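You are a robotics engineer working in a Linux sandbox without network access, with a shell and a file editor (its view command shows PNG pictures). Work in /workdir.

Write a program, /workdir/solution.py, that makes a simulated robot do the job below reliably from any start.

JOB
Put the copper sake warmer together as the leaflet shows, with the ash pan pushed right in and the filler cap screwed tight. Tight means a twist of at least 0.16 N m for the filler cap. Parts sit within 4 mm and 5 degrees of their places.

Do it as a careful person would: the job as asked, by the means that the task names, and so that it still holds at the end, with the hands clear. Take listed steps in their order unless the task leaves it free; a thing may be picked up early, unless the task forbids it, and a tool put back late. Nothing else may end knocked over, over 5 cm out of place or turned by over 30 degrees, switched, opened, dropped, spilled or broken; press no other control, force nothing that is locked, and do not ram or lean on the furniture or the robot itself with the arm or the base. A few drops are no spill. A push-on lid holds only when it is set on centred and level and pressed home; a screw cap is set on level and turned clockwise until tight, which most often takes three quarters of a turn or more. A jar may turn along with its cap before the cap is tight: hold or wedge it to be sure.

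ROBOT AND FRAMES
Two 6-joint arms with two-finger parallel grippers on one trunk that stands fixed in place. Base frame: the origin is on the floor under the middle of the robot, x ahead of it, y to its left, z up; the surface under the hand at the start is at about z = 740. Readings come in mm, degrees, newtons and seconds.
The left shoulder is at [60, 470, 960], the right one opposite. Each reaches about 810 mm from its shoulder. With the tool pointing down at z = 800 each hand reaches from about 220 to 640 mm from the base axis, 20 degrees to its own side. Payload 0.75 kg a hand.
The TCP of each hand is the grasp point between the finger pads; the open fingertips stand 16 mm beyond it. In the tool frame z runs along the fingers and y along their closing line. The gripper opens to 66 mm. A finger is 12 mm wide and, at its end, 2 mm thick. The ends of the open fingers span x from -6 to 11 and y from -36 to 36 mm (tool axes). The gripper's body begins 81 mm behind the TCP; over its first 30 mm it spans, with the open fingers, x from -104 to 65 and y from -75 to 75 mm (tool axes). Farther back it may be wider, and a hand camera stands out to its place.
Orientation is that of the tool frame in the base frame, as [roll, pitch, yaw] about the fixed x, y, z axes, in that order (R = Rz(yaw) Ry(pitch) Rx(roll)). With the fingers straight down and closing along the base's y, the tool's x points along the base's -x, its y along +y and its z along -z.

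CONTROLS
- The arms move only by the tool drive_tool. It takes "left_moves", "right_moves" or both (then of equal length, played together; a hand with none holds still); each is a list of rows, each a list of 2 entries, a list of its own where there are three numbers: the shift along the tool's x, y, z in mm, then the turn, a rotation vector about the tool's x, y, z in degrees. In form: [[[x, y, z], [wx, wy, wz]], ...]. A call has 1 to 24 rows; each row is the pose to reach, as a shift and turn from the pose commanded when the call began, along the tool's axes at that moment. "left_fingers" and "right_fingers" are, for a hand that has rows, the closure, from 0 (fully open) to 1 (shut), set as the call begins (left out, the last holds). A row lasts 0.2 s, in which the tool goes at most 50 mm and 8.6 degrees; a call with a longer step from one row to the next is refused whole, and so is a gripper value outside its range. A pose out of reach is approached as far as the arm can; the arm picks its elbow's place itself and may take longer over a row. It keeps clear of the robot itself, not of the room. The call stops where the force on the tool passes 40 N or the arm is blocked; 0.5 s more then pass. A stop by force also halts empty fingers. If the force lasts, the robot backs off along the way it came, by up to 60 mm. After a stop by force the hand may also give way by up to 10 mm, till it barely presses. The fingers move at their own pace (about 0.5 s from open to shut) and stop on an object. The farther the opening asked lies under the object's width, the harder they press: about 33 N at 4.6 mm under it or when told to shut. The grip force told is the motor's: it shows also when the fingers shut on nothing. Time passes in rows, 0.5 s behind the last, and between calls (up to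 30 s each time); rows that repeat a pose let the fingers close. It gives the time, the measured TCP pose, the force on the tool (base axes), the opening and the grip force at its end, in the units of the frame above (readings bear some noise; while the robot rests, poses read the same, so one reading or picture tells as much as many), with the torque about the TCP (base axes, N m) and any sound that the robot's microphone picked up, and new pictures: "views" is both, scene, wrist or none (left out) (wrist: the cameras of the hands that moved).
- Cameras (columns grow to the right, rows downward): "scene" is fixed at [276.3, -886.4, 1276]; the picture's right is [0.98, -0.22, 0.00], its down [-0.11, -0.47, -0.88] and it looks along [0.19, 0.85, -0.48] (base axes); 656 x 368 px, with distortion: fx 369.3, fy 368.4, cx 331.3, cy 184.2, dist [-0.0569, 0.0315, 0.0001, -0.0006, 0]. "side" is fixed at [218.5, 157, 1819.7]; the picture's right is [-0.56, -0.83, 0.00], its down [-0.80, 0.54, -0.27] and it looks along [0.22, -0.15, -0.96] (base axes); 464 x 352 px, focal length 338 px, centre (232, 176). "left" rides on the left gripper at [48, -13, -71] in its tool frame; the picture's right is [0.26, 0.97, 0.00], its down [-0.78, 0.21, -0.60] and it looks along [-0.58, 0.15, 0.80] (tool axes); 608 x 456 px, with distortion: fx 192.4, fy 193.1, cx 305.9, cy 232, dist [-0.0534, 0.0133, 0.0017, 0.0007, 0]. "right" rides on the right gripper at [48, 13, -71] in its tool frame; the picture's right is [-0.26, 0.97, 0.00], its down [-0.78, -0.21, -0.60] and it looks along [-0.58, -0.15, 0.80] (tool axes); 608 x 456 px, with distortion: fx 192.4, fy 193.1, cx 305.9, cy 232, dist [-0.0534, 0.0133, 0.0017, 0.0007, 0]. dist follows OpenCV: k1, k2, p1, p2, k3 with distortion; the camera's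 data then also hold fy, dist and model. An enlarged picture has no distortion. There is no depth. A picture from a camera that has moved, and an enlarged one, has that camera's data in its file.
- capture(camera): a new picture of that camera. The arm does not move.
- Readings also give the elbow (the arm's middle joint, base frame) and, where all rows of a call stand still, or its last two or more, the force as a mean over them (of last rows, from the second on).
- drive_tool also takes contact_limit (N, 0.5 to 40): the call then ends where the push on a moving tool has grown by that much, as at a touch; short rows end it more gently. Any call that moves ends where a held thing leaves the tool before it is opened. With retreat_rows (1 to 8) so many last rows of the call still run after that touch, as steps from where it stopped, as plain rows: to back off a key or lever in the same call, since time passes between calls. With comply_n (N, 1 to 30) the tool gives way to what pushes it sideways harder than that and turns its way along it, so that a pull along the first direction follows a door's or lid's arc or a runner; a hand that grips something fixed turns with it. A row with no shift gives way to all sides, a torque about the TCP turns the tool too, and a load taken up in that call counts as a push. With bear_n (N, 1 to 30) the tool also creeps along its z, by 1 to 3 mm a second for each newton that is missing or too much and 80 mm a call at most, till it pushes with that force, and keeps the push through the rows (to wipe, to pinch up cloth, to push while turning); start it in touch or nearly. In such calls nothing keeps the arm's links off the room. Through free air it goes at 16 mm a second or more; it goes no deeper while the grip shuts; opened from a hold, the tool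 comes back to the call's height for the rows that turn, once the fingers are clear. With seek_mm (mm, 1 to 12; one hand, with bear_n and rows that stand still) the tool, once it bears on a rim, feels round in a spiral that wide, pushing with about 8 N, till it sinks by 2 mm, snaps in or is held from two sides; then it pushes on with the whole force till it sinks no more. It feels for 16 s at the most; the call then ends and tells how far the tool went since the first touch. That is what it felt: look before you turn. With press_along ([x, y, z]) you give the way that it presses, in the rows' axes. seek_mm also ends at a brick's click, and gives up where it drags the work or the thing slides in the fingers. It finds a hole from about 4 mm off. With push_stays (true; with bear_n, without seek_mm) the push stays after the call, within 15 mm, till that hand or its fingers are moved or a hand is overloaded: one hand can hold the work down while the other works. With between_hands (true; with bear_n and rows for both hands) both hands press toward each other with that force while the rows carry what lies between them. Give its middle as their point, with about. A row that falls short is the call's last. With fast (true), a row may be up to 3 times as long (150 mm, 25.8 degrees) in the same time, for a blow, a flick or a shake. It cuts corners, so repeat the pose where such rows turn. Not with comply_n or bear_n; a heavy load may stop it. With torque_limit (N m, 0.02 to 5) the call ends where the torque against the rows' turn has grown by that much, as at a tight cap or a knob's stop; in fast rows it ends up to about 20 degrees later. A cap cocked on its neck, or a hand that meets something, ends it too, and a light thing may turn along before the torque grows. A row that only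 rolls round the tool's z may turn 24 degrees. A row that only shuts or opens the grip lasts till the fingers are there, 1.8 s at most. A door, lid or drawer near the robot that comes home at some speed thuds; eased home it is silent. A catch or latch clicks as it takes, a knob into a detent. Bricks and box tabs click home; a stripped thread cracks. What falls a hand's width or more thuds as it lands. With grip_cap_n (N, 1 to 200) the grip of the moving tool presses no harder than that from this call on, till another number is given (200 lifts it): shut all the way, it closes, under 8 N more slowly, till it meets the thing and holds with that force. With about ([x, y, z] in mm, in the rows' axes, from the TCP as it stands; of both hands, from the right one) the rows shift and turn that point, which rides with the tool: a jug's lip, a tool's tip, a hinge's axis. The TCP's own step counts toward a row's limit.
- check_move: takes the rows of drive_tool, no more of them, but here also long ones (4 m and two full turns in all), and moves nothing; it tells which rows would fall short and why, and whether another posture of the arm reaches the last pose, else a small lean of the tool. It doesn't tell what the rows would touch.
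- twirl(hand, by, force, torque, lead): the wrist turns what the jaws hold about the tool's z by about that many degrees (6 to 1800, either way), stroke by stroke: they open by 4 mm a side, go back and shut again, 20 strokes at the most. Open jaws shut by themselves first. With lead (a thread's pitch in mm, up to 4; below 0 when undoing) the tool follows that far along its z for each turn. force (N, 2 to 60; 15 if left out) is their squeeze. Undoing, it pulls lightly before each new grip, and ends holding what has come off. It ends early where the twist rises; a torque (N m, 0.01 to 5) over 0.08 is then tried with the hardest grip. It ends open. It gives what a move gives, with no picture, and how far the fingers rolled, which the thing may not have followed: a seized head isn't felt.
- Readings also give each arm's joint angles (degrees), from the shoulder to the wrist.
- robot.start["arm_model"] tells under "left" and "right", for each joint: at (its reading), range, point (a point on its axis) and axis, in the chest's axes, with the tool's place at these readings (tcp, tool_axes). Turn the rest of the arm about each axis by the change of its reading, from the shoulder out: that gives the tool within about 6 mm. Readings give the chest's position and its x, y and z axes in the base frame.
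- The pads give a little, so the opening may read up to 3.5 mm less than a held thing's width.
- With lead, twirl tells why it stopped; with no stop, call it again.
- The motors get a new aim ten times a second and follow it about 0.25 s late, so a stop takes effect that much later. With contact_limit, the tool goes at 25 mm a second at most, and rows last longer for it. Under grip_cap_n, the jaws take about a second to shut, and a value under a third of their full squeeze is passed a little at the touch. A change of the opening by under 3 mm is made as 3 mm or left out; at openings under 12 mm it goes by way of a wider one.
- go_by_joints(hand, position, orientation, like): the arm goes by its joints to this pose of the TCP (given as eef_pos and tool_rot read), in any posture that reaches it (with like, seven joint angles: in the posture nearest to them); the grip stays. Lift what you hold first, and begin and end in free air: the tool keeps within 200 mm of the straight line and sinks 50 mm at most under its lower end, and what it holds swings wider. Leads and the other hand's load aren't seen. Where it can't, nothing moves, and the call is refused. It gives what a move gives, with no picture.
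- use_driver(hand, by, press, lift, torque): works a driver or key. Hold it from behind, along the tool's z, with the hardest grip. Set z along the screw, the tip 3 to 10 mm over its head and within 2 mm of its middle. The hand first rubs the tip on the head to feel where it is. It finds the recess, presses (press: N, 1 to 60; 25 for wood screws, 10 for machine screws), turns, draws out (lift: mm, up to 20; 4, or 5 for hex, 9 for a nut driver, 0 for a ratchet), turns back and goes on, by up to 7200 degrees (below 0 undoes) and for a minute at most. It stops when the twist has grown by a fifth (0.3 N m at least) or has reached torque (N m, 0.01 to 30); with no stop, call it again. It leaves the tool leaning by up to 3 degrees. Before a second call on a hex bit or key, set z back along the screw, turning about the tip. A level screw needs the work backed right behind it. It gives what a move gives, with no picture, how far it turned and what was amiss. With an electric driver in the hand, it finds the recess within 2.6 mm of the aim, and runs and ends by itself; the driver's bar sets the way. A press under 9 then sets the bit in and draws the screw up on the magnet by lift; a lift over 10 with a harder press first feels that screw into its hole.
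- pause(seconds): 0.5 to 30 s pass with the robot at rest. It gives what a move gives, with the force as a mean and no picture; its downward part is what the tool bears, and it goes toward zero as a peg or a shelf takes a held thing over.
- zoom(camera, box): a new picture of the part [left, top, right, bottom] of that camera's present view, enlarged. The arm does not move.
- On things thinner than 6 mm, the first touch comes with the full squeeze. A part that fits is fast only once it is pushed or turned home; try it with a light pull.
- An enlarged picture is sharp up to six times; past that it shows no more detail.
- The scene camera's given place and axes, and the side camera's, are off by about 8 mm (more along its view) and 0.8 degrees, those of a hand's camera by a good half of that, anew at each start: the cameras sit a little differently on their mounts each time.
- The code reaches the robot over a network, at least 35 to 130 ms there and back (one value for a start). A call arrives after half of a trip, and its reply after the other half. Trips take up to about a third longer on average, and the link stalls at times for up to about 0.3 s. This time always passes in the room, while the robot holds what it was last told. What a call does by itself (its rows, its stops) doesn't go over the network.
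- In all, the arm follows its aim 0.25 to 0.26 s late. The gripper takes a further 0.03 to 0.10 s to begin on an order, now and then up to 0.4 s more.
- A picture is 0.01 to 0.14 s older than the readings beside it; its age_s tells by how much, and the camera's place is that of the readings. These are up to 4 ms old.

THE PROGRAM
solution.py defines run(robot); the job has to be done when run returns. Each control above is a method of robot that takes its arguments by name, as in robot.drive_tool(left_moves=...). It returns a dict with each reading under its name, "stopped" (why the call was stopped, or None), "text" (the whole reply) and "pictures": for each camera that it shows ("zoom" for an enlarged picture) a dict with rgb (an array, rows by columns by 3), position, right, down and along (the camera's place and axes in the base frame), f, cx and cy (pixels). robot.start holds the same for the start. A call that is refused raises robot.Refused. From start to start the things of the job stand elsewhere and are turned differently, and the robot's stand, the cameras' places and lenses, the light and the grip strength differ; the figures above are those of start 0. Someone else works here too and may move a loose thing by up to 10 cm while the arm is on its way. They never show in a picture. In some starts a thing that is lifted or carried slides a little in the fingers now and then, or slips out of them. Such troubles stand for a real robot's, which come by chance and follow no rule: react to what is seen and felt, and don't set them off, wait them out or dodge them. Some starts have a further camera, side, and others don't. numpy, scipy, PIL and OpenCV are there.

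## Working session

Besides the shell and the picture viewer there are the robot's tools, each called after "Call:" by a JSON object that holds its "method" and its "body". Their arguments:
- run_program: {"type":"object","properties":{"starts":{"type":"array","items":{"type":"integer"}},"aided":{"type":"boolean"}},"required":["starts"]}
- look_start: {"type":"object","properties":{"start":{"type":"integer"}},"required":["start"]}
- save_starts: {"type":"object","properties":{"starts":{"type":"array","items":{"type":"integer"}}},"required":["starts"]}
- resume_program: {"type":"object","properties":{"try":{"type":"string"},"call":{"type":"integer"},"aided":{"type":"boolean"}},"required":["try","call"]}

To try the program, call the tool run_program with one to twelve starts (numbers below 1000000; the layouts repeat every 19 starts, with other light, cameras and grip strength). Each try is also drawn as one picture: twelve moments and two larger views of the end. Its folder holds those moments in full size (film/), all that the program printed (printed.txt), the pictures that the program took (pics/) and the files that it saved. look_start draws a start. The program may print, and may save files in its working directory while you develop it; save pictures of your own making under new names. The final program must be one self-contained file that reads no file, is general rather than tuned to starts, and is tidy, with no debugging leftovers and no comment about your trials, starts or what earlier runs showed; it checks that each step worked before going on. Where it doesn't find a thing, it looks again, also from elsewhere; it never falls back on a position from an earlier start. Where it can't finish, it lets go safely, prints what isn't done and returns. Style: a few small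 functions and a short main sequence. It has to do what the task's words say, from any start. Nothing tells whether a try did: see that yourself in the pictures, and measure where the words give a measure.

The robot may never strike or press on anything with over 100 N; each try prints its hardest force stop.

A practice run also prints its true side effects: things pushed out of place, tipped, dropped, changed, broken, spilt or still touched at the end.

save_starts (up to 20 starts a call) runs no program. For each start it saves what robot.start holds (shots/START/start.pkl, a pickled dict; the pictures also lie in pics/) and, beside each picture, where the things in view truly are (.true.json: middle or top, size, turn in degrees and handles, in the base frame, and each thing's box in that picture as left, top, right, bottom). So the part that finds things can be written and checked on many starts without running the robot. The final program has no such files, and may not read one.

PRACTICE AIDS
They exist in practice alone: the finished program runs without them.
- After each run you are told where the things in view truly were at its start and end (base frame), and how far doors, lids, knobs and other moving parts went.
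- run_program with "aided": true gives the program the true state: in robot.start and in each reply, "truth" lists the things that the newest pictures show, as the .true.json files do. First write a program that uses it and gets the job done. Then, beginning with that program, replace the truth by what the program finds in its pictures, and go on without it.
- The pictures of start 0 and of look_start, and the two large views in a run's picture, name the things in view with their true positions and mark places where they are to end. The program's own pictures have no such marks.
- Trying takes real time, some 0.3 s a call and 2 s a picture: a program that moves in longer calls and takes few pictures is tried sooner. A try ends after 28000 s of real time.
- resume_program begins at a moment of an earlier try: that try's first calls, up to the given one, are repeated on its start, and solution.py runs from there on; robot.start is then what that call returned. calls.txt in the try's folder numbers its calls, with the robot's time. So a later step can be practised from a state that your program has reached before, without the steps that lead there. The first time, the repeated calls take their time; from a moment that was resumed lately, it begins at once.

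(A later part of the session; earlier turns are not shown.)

```bash
cd /workdir; cat src/h_body.py src/i_job.py
```

```text
# ---------------------------------------------------------------- drawing the body within reach

def workplace(T):
    """The nearest pose of the body at which both arms reach all its openings."""
    x, y, yaw = np.clip((*T[:2, 3], heading(T[:, 0])), (462, 3, -118), (475, 28, -108))
    return pose((x, y, TABLE), UP * yaw)


def remoteness(T):
    ends = [(-125, 0, 0), (125, 0, 0)]
    return norm(apply(T, ends) - apply(workplace(T), ends), axis=1).mean()


def slid(T, point, shift):
    """Where the body comes to when one of its points is pulled straight by shift."""
    for _ in range(5):
        lever = T[:3, :3] @ point * [1, 1, 0]
        turn = np.degrees(np.cross(lever, shift / 5) / (135 ** 2 + lever @ lever))
        T = pose(T[:3, 3] + lever + shift / 5, turn) @ pose(-T[:3, 3] - lever) @ T
    return T


def swept(body, hold, shift):
    """The table that a pull and the ash pan after it need."""
    way = [apply(slid(body.world, hold.point, shift * share), body.shape.corners) for share in (0, 0.5, 1)]
    return np.vstack(way + [pan_lane(workplace(body.world))])


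def in_the_way(scene, lane):
    """The loose parts in a lane. The wide, low ones need more room for the hand that is to take them."""
    return [part for part in scene.parts[1:] if part.carrier is None and not part.foot
            and outside(lane, part.corners) < (45 if part in (scene.pan, scene.cover) else 12)]


def pulls(scene):
    """Ways to take the body by a wall and pull it, each with its merit."""
    body = scene.body
    for arm, hold, share, aside in itertools.product(scene.arms, body.holds, (1.1, 1, 0.7, 0.4), (-30, 0, 30)):
        shift = share * (apply(workplace(body.world), hold.point) - apply(body.world, hold.point)) + [0, aside, 0]
        end = slid(body.world, hold.point, shift)
        ease, grasp = best((sum(comfort(scene, arm, T @ G, hold.opening, body, 35 * UP) for T in (body.world, end)), G)
                           for G in (grasp_pose(hold, tilt) for tilt in TILTS))
        clutter = sum(part.height for part in in_the_way(scene, swept(body, hold, shift)))
        yield 3 * (ease + RANDOM.normal(0, scene.whim)) - remoteness(end) - 0.2 * clutter, (arm, hold, grasp, shift)


def overlook(scene, arm):
    """Looks at the whole body from above."""
    scene.clear_for(arm)
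    arm.travel(tool_pose(apply(scene.body.world, (0, -70, 280)), -30 * np.sign(arm.shoulder[1]), 15), SAFE)
    scene.look(arm, scene.body, scene.body.corners, enough=0.55)


def pull(scene, arm, hold, grasp, shift):
    """Pulls the body by a wall, with a lift that keeps it from tipping."""
    body = scene.body
    scene.clear_for(arm)
    take(scene, arm, body, hold, grasp)
    start = body.world
    for share in (0.5, 1):
        end = slid(start, hold.point, shift * share)
        arm.move(end @ grasp, 50, force=6.5 * unit(shift) + 7 * UP)
    body.stand(pose(arm.world[:3, 3] - (end @ grasp)[:3, 3]) @ end, 10)
    let_go(arm, hold.opening)
    overlook(scene, arm)


def draw_near(scene, within):
    """Clears the table before the body and pulls the body there, as its openings lie beyond the arms' reach."""
    grill = scene.grill
    for _ in range(5):
        merit, choice = best(pulls(scene)) if remoteness(scene.body.world) > within else (-np.inf, None)
        if merit == -np.inf:
            return
        free_hands(scene)
        arm, hold, grasp, shift = choice
        lane = swept(scene.body, hold, shift)
        for part in in_the_way(scene, lane):
            set_aside(scene, part, lane)
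        if grill.carrier is None and not handy(scene, grill, grill.world):
            set_aside(scene, grill, lane)  # the body would bar the low hand that has to take it by a leg
        pull(scene, arm, hold, grasp, shift)


# ---------------------------------------------------------------- the leaflet's steps

TIGHT = 0.16
RED_ARC = 80  # the heading of the red arc's middle on the thermometer's dial
PRESS = Hold((-42, 42, TOP + 7), 168, 0, 0)  # shut fingers on the body's top, in line with the ash pan


def nose(part, way):
    """The part's foremost corners along the way; of a round part, their middle."""
    ahead = part.shape.corners @ way
    corners = part.shape.corners[ahead > ahead.max() - 1.5]
    return corners if part.period else corners.mean(0, keepdims=True)


def shortfall(part, host, goal, way):
    """How far the nose of a part lies beside its goal in the host, and how far short of it."""
    miss = apply(goal, nose(part, way)) - apply(inv(host.world) @ part.world, nose(part, way))
    return norm(miss - np.outer(miss @ way, way), axis=1).max(), (miss @ way).max()


def watch(scene, part, host, goal, eyes, doubt):
    for eye in eyes:
        scene.look(eye, part, apply(host.world @ goal, part.shape.corners), doubt, host=host)


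def back_off(part, host, way):
    """Draws a held part straight back, so that it comes free of any rim."""
    part.carrier.move(pose(-10 * host.world[:3, :3] @ way) @ part.carrier.world, 30)


def line_up(scene, part, host, mouth, way, eyes, within):
    """Steps a held part up to the pose mouth of its host, looking before each step."""
    before = np.inf
    for step in range(12):
        watch(scene, part, host, mouth, eyes, 0.15)
        beside, short = shortfall(part, host, mouth, way)
        if beside < within + 0.015 * step ** 2 and short < 5:
            return
        if part.carrier.slack(host.world @ mouth @ inv(part.T)) < -5:
            break
        if beside > max(3, 0.8 * before):
            back_off(part, host, way)
            beside, short = np.inf, short + 15
        bring(part, host.world @ pose(-max(2.5, short * 0.4) * way) @ mouth, speed=30)
        before = beside
    raise Setback(f"the {part.name} does not line up")


def push(part, goal, force, speed=20):
    part.carrier.move(goal @ inv(part.T), speed, force)


def enter(scene, part, host, mouth, way, eyes, within, force=2.5, corner=0 * UP):
    """Gets the nose of a held part into its opening, and tries again a little aside if it meets the rim.

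    A wide part first dips the given corner in, and slides against the walls there.
    """
    def press(goal, lean):
        push(part, host.world @ goal, host.world[:3, :3] @ (force * way + lean * corner), 8)

    for attempt in range(8):
        aside = np.cross(way, RANDOM.normal(0, 0.25 * min(attempt, 3), 3)) - 4.5 * corner
        start = pose(aside) @ mouth @ pose(turn=2.5 * np.cross(corner, way))
        line_up(scene, part, host, start, way, eyes, within)
        if corner.any():
            press(pose(2 * way) @ start, 0)
            press(pose(2 * way + 5 * corner) @ start, 3.5)
        press(pose((6 if corner.any() else 4) * way) @ mouth, 2.5)
        watch(scene, part, host, mouth, eyes[:1], 0.7)
        if shortfall(part, host, mouth, way)[1] < -3.2:
            return
        back_off(part, host, way)
        part.loosen(0.7)
    raise Setback(f"the {part.name} does not go in")


def sink(part, host, place, depth):
    """Lowers a part whose nose is in, stage by stage; one that binds on the way is drawn out again."""
    for height in np.linspace(depth - 5, -2, int(depth / 22) + 2)[1:]:
        push(part, host.world @ raised(place, height), -UP, 30)
        if shortfall(part, host, raised(place, height), -UP)[1] > 7:
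            bring(part, host.world @ raised(place, depth + 25), speed=30)
            part.loosen(2)
            raise Setback(f"the {part.name} binds")


def sits(scene, part, host, place, way, margin):
    """Whether a look at a part, with a margin round it, finds it at its place."""
    part.put(host.world @ place, (*(1 + 3 * abs(way)), 1, 1, 0.01), host)
    scene.look(part.arm, part, np.vstack([around(point, margin) for point in part.corners]), 0.3, host=host)
    return max(shortfall(part, host, place, way)) < 3 and norm(gap(place, part.T)[3:]) < 4


def leave(scene, part, host, place, way=-UP):
    """Lets go of a part and sees that it sits at its place; in doubt it looks again from higher up."""
    arm, part.shape = part.arm, part.seated
    part.put(host.world @ place, (1, 1, 1, 1, 1, 0.01), host)
    let_go(arm, part.hold.opening)
    if not sits(scene, part, host, place, way, 25):
        arm.move(arm.within_reach(raised(arm.world, 50)))
        if not sits(scene, part, host, place, way, 80):
            raise Setback(f"the {part.name} does not sit in its place")


def seat(scene, part, host, place, depth, corner=0 * UP):
    """Lowers a part by depth into its place in the host. A wide part first uncovers the corner it is to dip into."""
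    place = fetch(scene, part, host, place, host.world[:3, :3] @ ((depth + 25) * UP - 45 * corner))
    scene.look(part.arm, part, np.vstack([part.corners, host.corners]), host=host)
    enter(scene, part, host, raised(place, depth), -UP, [part.arm], 0.9 + norm(corner) / 2, corner=corner)
    sink(part, host, place, depth)
    leave(scene, part, host, place)


def shove(scene, pan, body, place, way):
    """Pushes the tight pan in till it goes no farther, harder while it lags, as the right hand holds the body down."""
    arm, helper, held, force = pan.carrier, scene.right, inv(pan.T), 6
    left = [np.inf, np.inf, shortfall(pan, body, place, way)[1]]
    while len(left) < 25 and left[-1] > (6 if left[-3] - left[-1] < 1.2 else 1.6):
        aim, ahead = max(left[-1] - (14 if 19 < left[-1] < 88 else 6), -1), body.world[:3, :3] @ way
        if not helper.pressing:
            helper.move(helper.world, force=-22 * UP - 4 * ahead)
        arm.move(body.world @ pose(-aim * way) @ place @ held, 12, force * ahead)
        scene.look(helper, body, apply(body.world, around((-60, 0, TOP), 70)), 0.5)
        scene.look(arm, pan, pan.corners, 0.5)
        left.append(shortfall(pan, body, place, way)[1])
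        force = np.clip(force + 0.5 * (left[-1] - aim), 0, 20)
    if left[-1] > 6:
        raise Setback("the ash pan sticks")


def slide_in(scene):
    """Sets the ash pan into its slot under the eye of the other hand, and pushes it home."""
    pan, body, arm, helper = scene.pan, scene.body, scene.left, scene.right
    place, way = pose((FIRE_HOLE, -47.4, 12.6)), np.array([0.0, 1, 0])
    if pan.carrier is body:
        seize(scene, arm, pan, [body.world @ place], 0 * UP, pan.tilts)
    else:
        fetch(scene, pan, body, place, body.world[:3, :3] @ (-120 * way + 60 * UP))
    try:
        if shortfall(pan, body, place, way)[1] > 100:
            helper.grip(66)
            helper.travel(tool_pose(apply(body.world, (35, -130, 120)), heading(body.world[:, 0]) + 160, 30), SAFE)
            scene.look(helper, body, apply(body.world, around((FIRE_HOLE, -70, 40), 70)))
            bring(pan, body.world @ pose(-112 * way) @ place)
            enter(scene, pan, body, pose(-100 * way - 0.4 * UP) @ place, way, [helper, arm], 1.3, force=1.5)
        take(scene, helper, body, PRESS, grasp_pose(PRESS, 38))
        shove(scene, pan, body, place, way)
    except Setback as setback:
        if shortfall(pan, body, place, way)[1] > 91:
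            bring(pan, body.world @ pose(-115 * way) @ place, speed=30)
            raise
        pan.put(pan.world, (1, 5, 1, 1, 1, 1), body)
        raise Setback(setback) from None
    try:
        leave(scene, pan, body, place, way)
    finally:
        let_go(helper, 30)


def stand_thermometer(scene):
    """Finds the red arc on the dial, which is to face the beakers, and stands the thermometer in the cover."""
    part, arm = scene.thermometer, scene.left
    if not arm.load:
        scene.clear_for(arm)
        arm.travel(tool_pose(part.world[:3, 3] + (-40, 0, 190), 0, 25), SAFE)
    view = scene.look(arm, part, part.corners, 2)
    ring = Shape(0.3).ring(11.3, 84).edges[:, :3]
    tone = sample(view.tone, view.pixels(apply(inv(arm.camera.world) @ part.world, ring))[None])[0]
    red = tone[:, 0] - tone[:, 1]
    part.T = part.T @ pose(turn=UP * (heading(ring[red > (red.max() + np.median(red)) / 2].mean(0)) - RED_ARC))
    seat(scene, part, scene.cover, pose((*PROBE_HOLE, -60)), 70)


def tighten(arm):
    """Turns on in small steps, till the twist is well over what counts as tight or the fingers slip."""
    twists = [0]
    while max(twists) < 2 * TIGHT and len(twists) <= 12:
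        twists.append(arm.spin(4)[arm.name + "_wrist_torque"][2])
    return max(twists) > 1.5 * TIGHT


def turn_tight(scene, cap, arm):
    """The first stroke is never forced: a cap that binds there is cocked, and settles when it is let go."""
    for stroke in range(9):
        if arm.spin(115 - arm.wrist, torque_limit=0.12)["stopped"] and stroke and tighten(arm):
            return
        arm.grip(cap.hold.opening)
        arm.spin(-145 - arm.wrist, 23)
        scene.look(arm, cap, around(cap.world[:3, 3], 35), 0.5, host=scene.body)
        bring(arm.fingers, tool_pose(apply(cap.world, 22 * UP), heading(arm.world[:, 1]) - 90, 0), 1.2, tries=3)
        arm.grip(0)
    raise Setback("the filler cap does not come tight")


def screw_on(scene):
    """Sets the cap on the neck and turns it stroke by stroke till it is tight."""
    cap, body, arm, place = scene.cap, scene.body, scene.right, pose((NECK, 0, 127.5))
    if cap.carrier is body:
        seize(scene, arm, cap, [cap.world], 0 * UP, cap.tilts)
    else:
        place = fetch(scene, cap, body, place, 36 * UP)
        enter(scene, cap, body, raised(place, 10.7), -UP, [arm], 0.7)
        push(cap, body.world @ raised(place, 2), -2 * UP)
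    cap.put(cap.world, (0.5, 0.5, 1, 0.5, 0.5, 0.01), body)
    try:
        turn_tight(scene, cap, arm)
    finally:
        arm.grip(cap.hold.opening)
        arm.spin(-arm.wrist, 23)
    leave(scene, cap, body, place)


def recover(scene, setback):
    """Draws back the empty hands, finds again what has moved or gone missing, and keeps the body within reach."""
    if isinstance(setback, Missing):
        lost = setback.part
        if lost.carrier in scene.arms and lost.carrier.grips(lost):
            bring(lost, carry(scene, lost, [lost.origin], 25 * UP), speed=40)
        lost.stand(lost.world, 20)
        lost.found = False
    for arm in scene.arms:
        if not arm.load and arm.world[2, 3] < SAFE - 20:
            let_go(arm, min(66, max(arm.opening + 16, 50)))
        if max(abs(arm.roll), abs(arm.wrist)) > 160:
            arm.unwind()
    if scene.body.found and not isinstance(setback, Missing):
        overlook(scene, scene.right if scene.left.load else scene.left)
    for part in scene.parts:
        if not part.found:
            scene.search(part)
    if scene.cover.carrier is not scene.body:
        draw_near(scene, 30)


def steps(scene):
    body, cover = scene.body, scene.cover
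    yield "finding the parts", scene.survey
    yield "the body", partial(draw_near, scene, 12)
    yield "the ash pan", partial(slide_in, scene)
    yield "the fire pot", partial(seat, scene, scene.pot, body, pose((FIRE_HOLE, 0, 66)), 60)
    yield "the briquette", partial(seat, scene, scene.briquette, scene.pot, pose(46 * UP), 30)
    yield "the grill", partial(seat, scene, scene.grill, body, pose((FIRE_HOLE, 0, 110)), 16)
    yield "the bath cover", partial(seat, scene, cover, body, pose((BATH, 0, 119)), 7, unit(np.array([-1, -1, 0])))
    for beaker, well in zip(scene.beakers, WELLS):
        yield "a beaker", partial(seat, scene, beaker, cover, pose((*well, -75.5)), 85.5)
    for lid, beaker in zip(scene.lids, scene.beakers):
        yield "a beaker lid", partial(seat, scene, lid, beaker, pose(109 * UP), 7)
    yield "the thermometer", partial(stand_thermometer, scene)
    yield "the filler cap", partial(screw_on, scene)


def persist(scene, step, tries=8):
    """Tries a step, with ever more varied grasps, till it has worked. Gives the last setback if it never does."""
    setback = None
    for attempt in range(tries):
        scene.whim = 0.4 * min(attempt, 4)
        try:
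            if setback:
                recover(scene, setback)
            step()
            return None
        except (Setback, scene.robot.Refused, np.linalg.LinAlgError) as trouble:
            setback = trouble
    return setback


def withdraw(scene):
    free_hands(scene)
    scene.clear_for(None)


def run(robot):
    scene = Scene(robot)
    job = list(steps(scene))
    for done, (_, step) in enumerate(job):
        setback = persist(scene, step)
        if setback:
            print(f"Stopped, as {setback}. Not done:", ", ".join(name for name, _ in job[done:]))
            break
    persist(scene, partial(withdraw, scene), 2)
```

```bash
cd /workdir; cat src/c_vision.py src/e_arm.py; dev/final.sh; awk 'length>120' solution.py | wc -l; grep -n "print\|open(\|import" solution.py
```

```text
# ---------------------------------------------------------------- pictures

class View:
    """An undistorted picture, with the arm's reading at that moment."""

    def __init__(self, picture, arm):
        self.rgb, self.f, self.centre = picture["rgb"], picture["f"], np.array([picture["cx"], picture["cy"]])
        self.size = np.array(self.rgb.shape[1::-1])
        self.tone = cv2.GaussianBlur(np.log(self.rgb.astype(np.float32) + 25), (0, 0), 0.8)
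        self.arm, self.reading, self.fields = arm, arm.latest, {}
        self.T = arm.camera.world

    def pixels(self, points):
        return points[..., :2] / np.maximum(points[..., 2:], 1) * self.f + self.centre

    def contains(self, points):
        pixels = self.pixels(points)
        return (points[..., 2] > 15) & (pixels > 3).all(-1) & (pixels < self.size - 4).all(-1)

    def shows(self, points):
        """Whether points of the base frame lie in the picture, short of the fingers."""
        points = apply(inv(self.T), points)
        return self.contains(points) & (points[..., 1] < -0.1 * points[..., 2])

    def field(self, blur):
        if blur not in self.fields:
            self.fields[blur] = edge_field(self.tone, blur)
        return self.fields[blur]

    def linearise(self, edges, T):
        """The pixels of edge points, the normals and weights there, and the pixels' change with a twist of T."""
        points = apply(T, edges[:, :3])
        slope = np.concatenate([np.tile(np.eye(2), (len(points), 1, 1)), -points[:, :2, None] / points[:, 2:, None]], 2)
        slope = slope * self.f / points[:, 2:, None] @ T[:3, :3]
        tangents = (slope @ edges[:, 3:, None])[..., 0]
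        change = np.concatenate([slope, np.radians(np.cross(edges[:, None, :3], slope))], 2)
        return self.pixels(points), unit(tangents[:, ::-1] * [1, -1]), np.minimum(1, norm(tangents, axis=1) / 5), change


def sample(image, pixels):
    return cv2.remap(image, pixels.astype(np.float32), None, cv2.INTER_LINEAR, borderMode=cv2.BORDER_REPLICATE)


def doubled(normals):
    """Directions with their angle doubled, so that opposite ones count alike."""
    return np.stack([normals[..., 0] ** 2 - normals[..., 1] ** 2, 2 * normals[..., 0] * normals[..., 1]], -1)


def edge_field(tone, blur):
    smooth = cv2.GaussianBlur(tone, (0, 0), blur)
    gradient = np.stack([cv2.Sobel(smooth, -1, 1, 0), cv2.Sobel(smooth, -1, 0, 1)], -1) / 8
    return doubled(gradient).sum(2) / ((gradient ** 2).sum((2, 3))[..., None] + 0.0015 / blur ** 1.5)


def visible(view, shape, T, screens):
    """The edge points of a shape at T, in the camera's frame, that none of the screens hides."""
    eye = inv(T)[:3, 3]
    edges = shape.outline(eye)
    edges = edges[view.contains(apply(T, edges[:, :3]))]
    edges = edges[~shape.hides(edges[:, :3], eye, -0.15)]
    for screen, back in screens:
        edges = edges[~screen.hides(apply(back @ T, edges[:, :3]), back[:3, 3], 1.5)]
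    return edges


def guesses(view, edges, T, spread, count):
    """Twists of T, drawn from the covariance spread, at which the edges lie best on the picture's."""
    pixels, normals, weights, change = view.linearise(edges[::len(edges) // 150 + 1], T)
    scatter = np.linalg.cholesky(spread + 1e-9 * np.eye(6))
    change = change @ scatter
    blurred = np.sqrt((change ** 2).sum((1, 2)).mean())
    leaders = np.zeros((1, 6))
    for width in (1.2, 0.4, 0.15):
        drawn = np.vstack([leaders, np.resize(leaders, (1500, 6)) + RANDOM.normal(0, width, (1500, 6))])
        field = view.field(int(np.clip(blurred * width / 7, 1, 4)))
        found = sample(field, pixels + (drawn @ change.reshape(-1, 6).T).reshape(len(drawn), -1, 2))
        merit = np.einsum("ijk,jk->i", found, doubled(normals) * weights[:, None]) / weights.sum()
        leaders = drawn[np.argsort(0.002 * (drawn ** 2).sum(1) - merit)[:300]]
        across = leaders @ np.einsum("ij,ijk->ki", normals, change)
        kept = [0]
        for k in range(len(leaders)):
            if len(kept) < 15 and abs(across[kept] - across[k]).mean(1).min() > 2:
                kept.append(k)
        leaders = leaders[kept]
    return leaders[:count] @ scatter.T


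def edge_peaks(view, pixels, normals, reach):
    """Places and strengths of the picture's edges along each normal."""
    steps = np.arange(-reach - 2, reach + 3)[:, None] * normals[:, None] + pixels[:, None]
    aside = normals[:, None, ::-1] * [1, -1]
    left, right = (sum(sample(view.tone, steps + side * k * aside) for k in (0.7, 2.3)) / 2 for side in (-1, 1))
    slope = norm((left + right)[:, 2:] - (left + right)[:, :-2], axis=2) / 4
    slant = norm(left - right, axis=2)[:, 2:-2] / 3
    a, b, c = slope[:, :-2], slope[:, 1:-1], slope[:, 2:]
    peak = (b >= a) & (b > c)
    places = np.arange(-reach, reach + 1) + peak * 0.5 * (a - c) / np.minimum(a - 2 * b + c, -1e-9)
    return places, peak * b ** 2 / (b ** 2 + 0.02 ** 2 + 5 * slant ** 2)


def fit(view, edges, T, prior, spread, scales):
    """Pulls the edges onto the picture's. Gives the pose, the share that matches, and the information won."""
    stiffness = inv(spread + 1e-9 * np.eye(6))
    fine = max(0.7, 0.25 * view.f / np.median(apply(T, edges[:, :3])[:, 2]))
    for scale in np.array(scales) * fine:
        pixels, normals, weights, change = view.linearise(edges, T)
        places, strengths = edge_peaks(view, pixels, normals, int(2.5 * scale) + 2)
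        J, d, pull = np.einsum("ij,ijk->ik", normals, change), np.zeros(6), stiffness @ gap(T, prior)
        for _ in range(4):
            miss = places - (J @ d)[:, None]
            near = strengths * np.exp(-0.5 * (miss / scale) ** 2)
            weighted = J.T * weights / (near.sum(1) + 0.25) / (3 * scale ** 2)
            information = weighted * near.sum(1) @ J
            d = solve(stiffness + information, pull + weighted @ (near * places).sum(1))
        T = T @ nudge(d)
    matched = (strengths * np.exp(-0.5 * (miss / (1.4 * fine)) ** 2)).max(1)
    facing = weights[:, None] * (1.1 + doubled(normals) @ unit(np.array([[1, 0], [1, 1], [0, 1], [-1, 1]])).T)
    facing = np.c_[facing, 2.2 * weights[:, None] - facing]
    return T, (np.average(matched, weights=weights) + (matched @ facing / facing.sum(0)).min()) / 2, information


def best_fit(view, shape, prior, spread, screens, least=25):
    """The best of several fits round the prior, or None if too few of the shape's edge points are in view."""
    edges = visible(view, shape, prior, screens)
    if len(edges) < least:
        return None
    scales = np.minimum((3, 2, 1.3, 1), 1 + np.sqrt(np.trace(spread[:3, :3])) / 2)
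    fits = [fit(view, edges, prior @ nudge(d), prior, spread, scales) for d in guesses(view, edges, prior, spread, 4)]
    stiffness = inv(spread + 1e-9 * np.eye(6))
    T = max(fits, key=lambda f: f[1] - 0.002 * gap(prior, f[0]) @ stiffness @ gap(prior, f[0]))[0]
    edges = visible(view, shape, T, screens)
    return fit(view, edges, T, prior, spread, (1.3, 1, 1)) if len(edges) >= least else None


def top_view(views, height, corner, size, blur):
    """The views' edges laid onto a level plane, in cells of 2 mm."""
    x, y = np.meshgrid(*(corner[k] + 2.0 * np.arange(size[k]) for k in (0, 1)))
    grid = np.stack([x, y, 0 * x + height], -1)
    total, count = 0, 0
    for view in views:
        points = apply(inv(view.T), grid)
        weight = view.shows(grid) * np.minimum(1, view.f / 0.7 / np.maximum(points[..., 2], 1)) ** 2
        total = total + weight[..., None] * edge_field(sample(view.tone, view.pixels(points)), blur)
        count = count + weight[..., None]
    return (total / (count + 0.5)).astype(np.float32)


def table_ends(views, taken):
    """The y of the first long edge on either side of some points on the table."""
    y = np.arange(-900, 900, 2)
    strength = -top_view(views, TABLE, (260, y[0]), (170, len(y)), 3)[..., 0].mean(1).clip(None, 0)
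    sides = y < taken[:, 1].min() - 50, y > taken[:, 1].max() + 50
    return [min(y[side & (strength >= 0.6 * strength[side].max())], key=abs) for side in sides]


def spots(views, part, corner, size, blur=1):
    """Poses on the table where the part's top edges show in the views, the best first."""
    field = top_view(views, TABLE + part.foot + part.level, corner, size, blur)
    edges = part.plan
    half = int(norm(edges[:, :2], axis=1).max() / 2) + 2
    yaws = np.arange(0, part.period, 120 * blur / half) if part.period else [0]
    merit, turn = np.full(field.shape[:2], -1.0), np.zeros(field.shape[:2])
    for yaw in yaws:
        R = pose(turn=UP * yaw)[:2, :2]
        columns, rows = (edges[:, :2] @ R.T / 2 + half).round().astype(int).T
        kernel = np.zeros((2 * half + 1, 2 * half + 1, 2), np.float32)
        np.add.at(kernel, (rows, columns), -doubled(unit(edges[:, 3:])[:, :2] @ R.T) / len(edges))
        score = sum(cv2.filter2D(field[..., k], -1, kernel[..., k], borderType=cv2.BORDER_CONSTANT) for k in (0, 1))
        turn[score > merit] = yaw
        merit = np.maximum(merit, score)
    rows, columns = np.nonzero(merit == cv2.dilate(merit, np.ones((9, 9))))
    order = np.argsort(-merit[rows, columns])[:25]
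    return [(merit[r, c], pose((corner[0] + 2 * c, corner[1] + 2 * r, TABLE + part.foot), UP * turn[r, c]))
            for r, c in zip(rows[order], columns[order])]


# ---------------------------------------------------------------- arms

def tool_pose(point, yaw, tilt):
    """The fingers at point, leaning by tilt toward the heading yaw, the camera behind them."""
    return pose(point, UP * yaw) @ pose(turn=(0, 180 - tilt, 0))


def camera_pose(picture):
    T = pose(picture["position"])
    T[:3, :3] = Rotation.from_matrix(np.c_[picture["right"], picture["down"], picture["along"]]).as_matrix()
    return T


class Arm:
    """An arm whose readings are off by errors of its joints, their sag, its stand, and a passing rest."""
    STEADY = (1.5, 1.5, 1.5, 3, 2.5, 3) + (0.1, 0.1, 0.3, 0.3) + (5, 5, 5, 1, 1, 0.01)
    PASSING = (0.7, 0.7, 0.7, 0.15, 0.15, 0.15)
    MOUNT = (3, 3, 6, 0.6, 0.6, 0.6)
    FRICTION = np.array([0.12, 0.3, 0.45, 0.12, 0.15, 0.12])
    GIVE = np.degrees(np.degrees(0.001 / np.array([43, 265, 227, 78, 37, 10])))
    FLEX = np.array([0.4, 0.4, 0.4, 0.03, 0.03, 0.03])
    GAIN, TRUST = 20, 1.5

    def __init__(self, robot, belief, name):
        self.robot, self.belief, self.name = robot, belief, name
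        model, picture = robot.start["arm_model"][name], robot.start["pictures"][name]
        joints = np.array(model["point"] + [model["tcp"]])[[1, 3, 5, 7]]
        self.shoulder = joints[0] + robot.start["chest position"]
        self.upper, self.fore, self.hand = norm(np.diff(joints, axis=0), axis=1)
        self.errors, self.reading, self.pressing = np.zeros(22), None, 0
        belief.join(self, self.STEADY + self.PASSING)
        self.note(robot.start)
        self.command, self.mount = self.reading, inv(self.reading) @ camera_pose(picture)
        self.lens = picture["f"], np.array([picture["cx"], picture["cy"]])
        self.picture_size, self.drawn = np.array(picture["rgb"].shape[1::-1]), self.opening
        self.camera = Thing(belief, None, self, self.mount, self.MOUNT)
        self.fingers = Thing(belief, finger_shape(self.opening), self, pose(), (1, 1, 1.5, 0.3, 0.3, 0.3))

    def note(self, reply):
        reading = pose(reply[self.name + "_eef_pos"])
        reading[:3, :3] = Rotation.from_euler("xyz", reply[self.name + "_tool_rot"], degrees=True).as_matrix()
        roll, self.wrist = -np.sign(self.shoulder[1]) * np.array(reply[self.name + "_joint angles"])[[4, 6]]
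        self.latest, self.opening = (reading, roll), reply[self.name + "_width"]
        self.recall(*self.latest)

    def recall(self, reading, roll):
        """Takes a tool pose and a forearm roll as the present ones; the passing errors fade with the way gone."""
        way = 0 if self.reading is None else norm(twist(self.reading, reading) * [1, 1, 1, 3, 3, 3])
        keep = np.exp(-way / 120)
        self.belief.forget(slice(self.span.stop - 6, self.span.stop), self.PASSING, keep)
        self.errors[-6:] *= keep
        self.reading, self.roll = reading, roll

    def limbs(self, T):
        """The elbow, which is up, the wrist, and the axis across the arm."""
        wrist = T[:3, 3] - self.hand * T[:3, 2]
        reach, out = norm(wrist - self.shoulder), unit(wrist - self.shoulder)
        across = unit(np.cross(UP, out))
        ahead = (self.upper ** 2 - self.fore ** 2 + reach ** 2) / 2 / reach
        rise = np.sqrt(max(self.upper ** 2 - ahead ** 2, 400))
        return self.shoulder + ahead * out + rise * np.cross(out, across), wrist, across

    def posture(self, T):
        """The sine of the wrist's least bend on the way down to T, and the last joint's angle there."""
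        elbow, wrist, across = self.limbs(T)
        axis = np.cross(unit(wrist - elbow), T[:3, 2])
        return norm(axis - min(0, axis @ across) * across), np.degrees(np.arccos(unit(axis) @ T[:3, 1]))

    def swivel(self, T):
        """How far the hand at T is turned out of the arm's plane, seen from above."""
        return (heading(T[:, 1]) - heading(T[:3, 3] - self.shoulder) + 90) % 360 - 180

    def neutral(self):
        """The hand high over its present place, hanging in the arm's plane."""
        point = np.maximum(self.reading[:3, 3], (-np.inf, -np.inf, 1030))
        return self.within_reach(tool_pose(point, heading(point - self.shoulder), 10))

    def jacobian(self, T):
        """The tool's twist for one degree of each joint."""
        elbow, wrist, across = self.limbs(T)
        forearm = unit(wrist - elbow)
        hinge, now = np.cross(forearm, T[:3, 2]), pose(turn=forearm * self.roll)[:3, :3] @ across
        axes = np.array([UP, across, across, forearm, unit(hinge * np.sign(hinge @ now) + 0.05 * now), T[:3, 2]])
        points = np.array([self.shoulder, self.shoulder, elbow, wrist, wrist, wrist])
        return np.vstack([np.radians(np.cross(axes, T[:3, 3] - points)).T, axes.T])

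    def error_model(self, reading):
        J = self.jacobian(reading)
        return np.c_[J, (J * J[2])[:, 1:5], adjoint(pose(self.shoulder - reading[:3, 3])), np.eye(6)]

    @property
    def world(self):
        return twisted(self.reading, self.error_model(self.reading) @ self.errors)

    @property
    def load(self):
        return next((part for part in self.belief.members if isinstance(part, Part) and part.carrier is self), None)

    def grips(self, part):
        return self.opening > part.hold.width - 4.5

    def influence(self):
        G = np.zeros((6, len(self.belief.P)))
        G[:, self.span] = adjoint(pose(self.world[:3, 3])) @ self.error_model(self.reading)
        return G

    def correct(self, d):
        self.errors += d

    def as_read(self, T):
        """What the arm will read when it truly stands at T."""
        guess = twisted(T, -self.error_model(T) @ self.errors)
        return twisted(T, -self.error_model(guess) @ self.errors)

    def slack(self, T):
        """How much farther the arm could stretch from the pose T."""
        wrist = T[:3, 3] - self.hand * T[:3, 2] - self.shoulder
        return min(self.upper + self.fore - 6 - norm(wrist), norm(wrist[:2]) - 170)

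    def within_reach(self, T):
        """The pose, drawn toward the shoulder as far as need be."""
        inward = pose(2 * unit((self.shoulder - T[:3, 3]) * [1, 1, 0]))
        while self.slack(T) < 0 and norm((T[:3, 3] - self.shoulder)[:2]) > 400:
            T = inward @ T
        return T

    def call(self, control, **arguments):
        reply = getattr(self.robot, control)(**arguments)
        for arm in self.belief.members:
            if isinstance(arm, Arm):
                arm.note(reply)
                if reply["stopped"]:
                    arm.command, arm.pressing = arm.reading, 0
        if abs(self.opening - self.drawn) > 0.3:
            self.fingers.shape, self.drawn = finger_shape(self.opening), self.opening
        return reply

    def send(self, poses, **options):
        rows = []
        for before, T in zip([self.command] + poses, poses):
            way = twist(before, T)
            steps = int(max(norm(way[:3]) / 48, norm(way[3:]) / 8.3)) + 1
            rows += [gap(self.command, twisted(before, way * (k + 1) / steps)) for k in range(steps)]
        self.command = poses[-1]
        return self.call("drive_tool", **{self.name + "_moves": np.reshape(rows, (-1, 2, 3)).tolist()}, **options)

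    def move(self, goal, speed=130, force=None):
        """Goes straight to a true pose. Without a force to exert, it has to get there."""
        start, way = self.world, twist(self.world, goal)
        legs = int(max(norm(way[:3]), 5.5 * norm(way[3:])) / (3.3 * speed)) + 1
        for leg in range(legs):
            aim = twisted(start, way * (leg + 1) / legs)
            stopped = self.glide(aim, speed, force)
            if self.load and not self.grips(self.load):
                raise Missing(self.load)
            if force is None and (stopped or norm(twist(self.world, aim)[:3]) > 30):
                raise Setback(f"the {self.name} arm does not get through")

    def glide(self, goal, speed, force):
        """One call's way. Each joint's aim leads it by its friction, and by the force to exert."""
        start, way = self.reading, twist(self.reading, self.as_read(goal))
        share = np.linspace(0, 1, min(21, int(max(norm(way[:3]), 5.5 * norm(way[3:])) / speed * 5 + 3)))
        path = [twisted(start, way * s) for s in share - 0.5 * np.sin(2 * np.pi * share) / (2 * np.pi)]
        lead, aims, turned = solve(self.jacobian(start), twist(start, self.command)), [], 0
        for before, T in zip(path, path[1:]):
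            J = self.jacobian(T)
            step, friction = solve(J, twist(before, T)), self.FRICTION + [0, 0.056 * abs(J[2, 1]), 0, 0, 0, 0]
            lead, turned = np.clip(lead + self.GAIN * step, -friction, friction), turned + step
            aims.append(twisted(T, J @ (lead if force is None else lead + self.GIVE * (force @ J[:3]))))
        if self.pressing or force is not None:
            pressing, passing = 0 if force is None else norm(force), slice(self.span.stop - 6, self.span.stop)
            self.belief.P[passing, passing] += np.diag(self.FLEX * (4 + abs(pressing - self.pressing))) ** 2
            self.pressing = pressing
        stopped = self.send(aims + aims[-1:])["stopped"]
        if force is None and not stopped:
            J = self.jacobian(self.reading)
            seen = np.clip(solve(J, twist(self.reading, self.command)), -friction, friction)
            trust = np.minimum(1, abs(turned) / self.TRUST)
            self.command = twisted(self.reading, J @ (seen + trust * (lead - seen)))
        return stopped

    def unwind(self):
        """Takes a wrist that has turned over back to its usual posture, high over the table."""
        T = self.neutral()
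        orientation = Rotation.from_matrix(T[:3, :3]).as_euler("xyz", degrees=True).tolist()
        self.call("go_by_joints", hand=self.name, position=T[:3, 3].tolist(), orientation=orientation,
                  like=self.robot.start[self.name + "_joint angles"])
        self.command = self.reading

    def spin(self, angle, step=12, **options):
        """Turns the last joint alone, clockwise as seen from behind the fingers."""
        turns = [*np.linspace(0, angle, int(abs(angle) / step) + 2)[1:].tolist(), float(angle)]
        self.command = self.command @ pose(turn=UP * angle)
        rows = [[[0, 0, 0], [0, 0, turn]] for turn in turns]
        return self.call("drive_tool", **{self.name + "_moves": rows}, **options)

    def travel(self, goal, height):
        """Goes to a pose by way of the given height; a slanting hand goes higher, to keep its wrist bent."""
        height = max(height, 680 + 7 * max(tilt_of(self.world), tilt_of(goal)))
        for T in (self.world, goal):
            if abs(self.swivel(T) - self.swivel(self.world)) > 150:
                self.move(self.neutral())
            if T[2, 3] < height - 15:
                self.move(self.within_reach(raised(T, height - T[2, 3])))
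        self.move(self.within_reach(goal))

    def grip(self, opening):
        self.send([self.command] * 4, **{self.name + "_fingers": float(np.clip(1 - opening / 66, 0, 1))})

    def view(self, points=None):
        """A picture enlarged onto some points of the base frame, or of all that lies before the fingers."""
        f, centre = self.lens
        middle, width = centre - [0, 0.42 * f], 2.1 * f
        if points is not None:
            seen = apply(inv(self.camera.world), points)
            pixels = np.clip(seen[:, :2] / np.maximum(seen[:, 2:], 20) * f + centre, 0, 2 * centre)
            middle = (pixels.min(0) + pixels.max(0)) / 2
            width = np.clip((np.ptp(pixels, axis=0) * [1, 4 / 3]).max() + 30, 100, 1.9 * centre[0])
        half = width * np.array([0.5, 0.375])
        middle = np.clip(middle, half, np.maximum(half, self.picture_size - half))
        box = [int(edge) for edge in np.r_[middle - half, middle + half]]
        picture = self.robot.zoom(camera=self.name, box=box)["pictures"]["zoom"]
        self.latest = camera_pose(picture) @ inv(self.mount), self.roll
        self.recall(*self.latest)
        return View(picture, self)


1591 /workdir/solution.py
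0
7:import itertools
8:from collections import namedtuple
9:from functools import partial
11:import cv2
12:import numpy as np
13:from numpy.linalg import inv, norm, solve
14:from scipy.spatial import ConvexHull
15:from scipy.spatial.transform import Rotation
1589:            print(f"Stopped, as {setback}. Not done:", ", ".join(name for name, _ in job[done:]))
```

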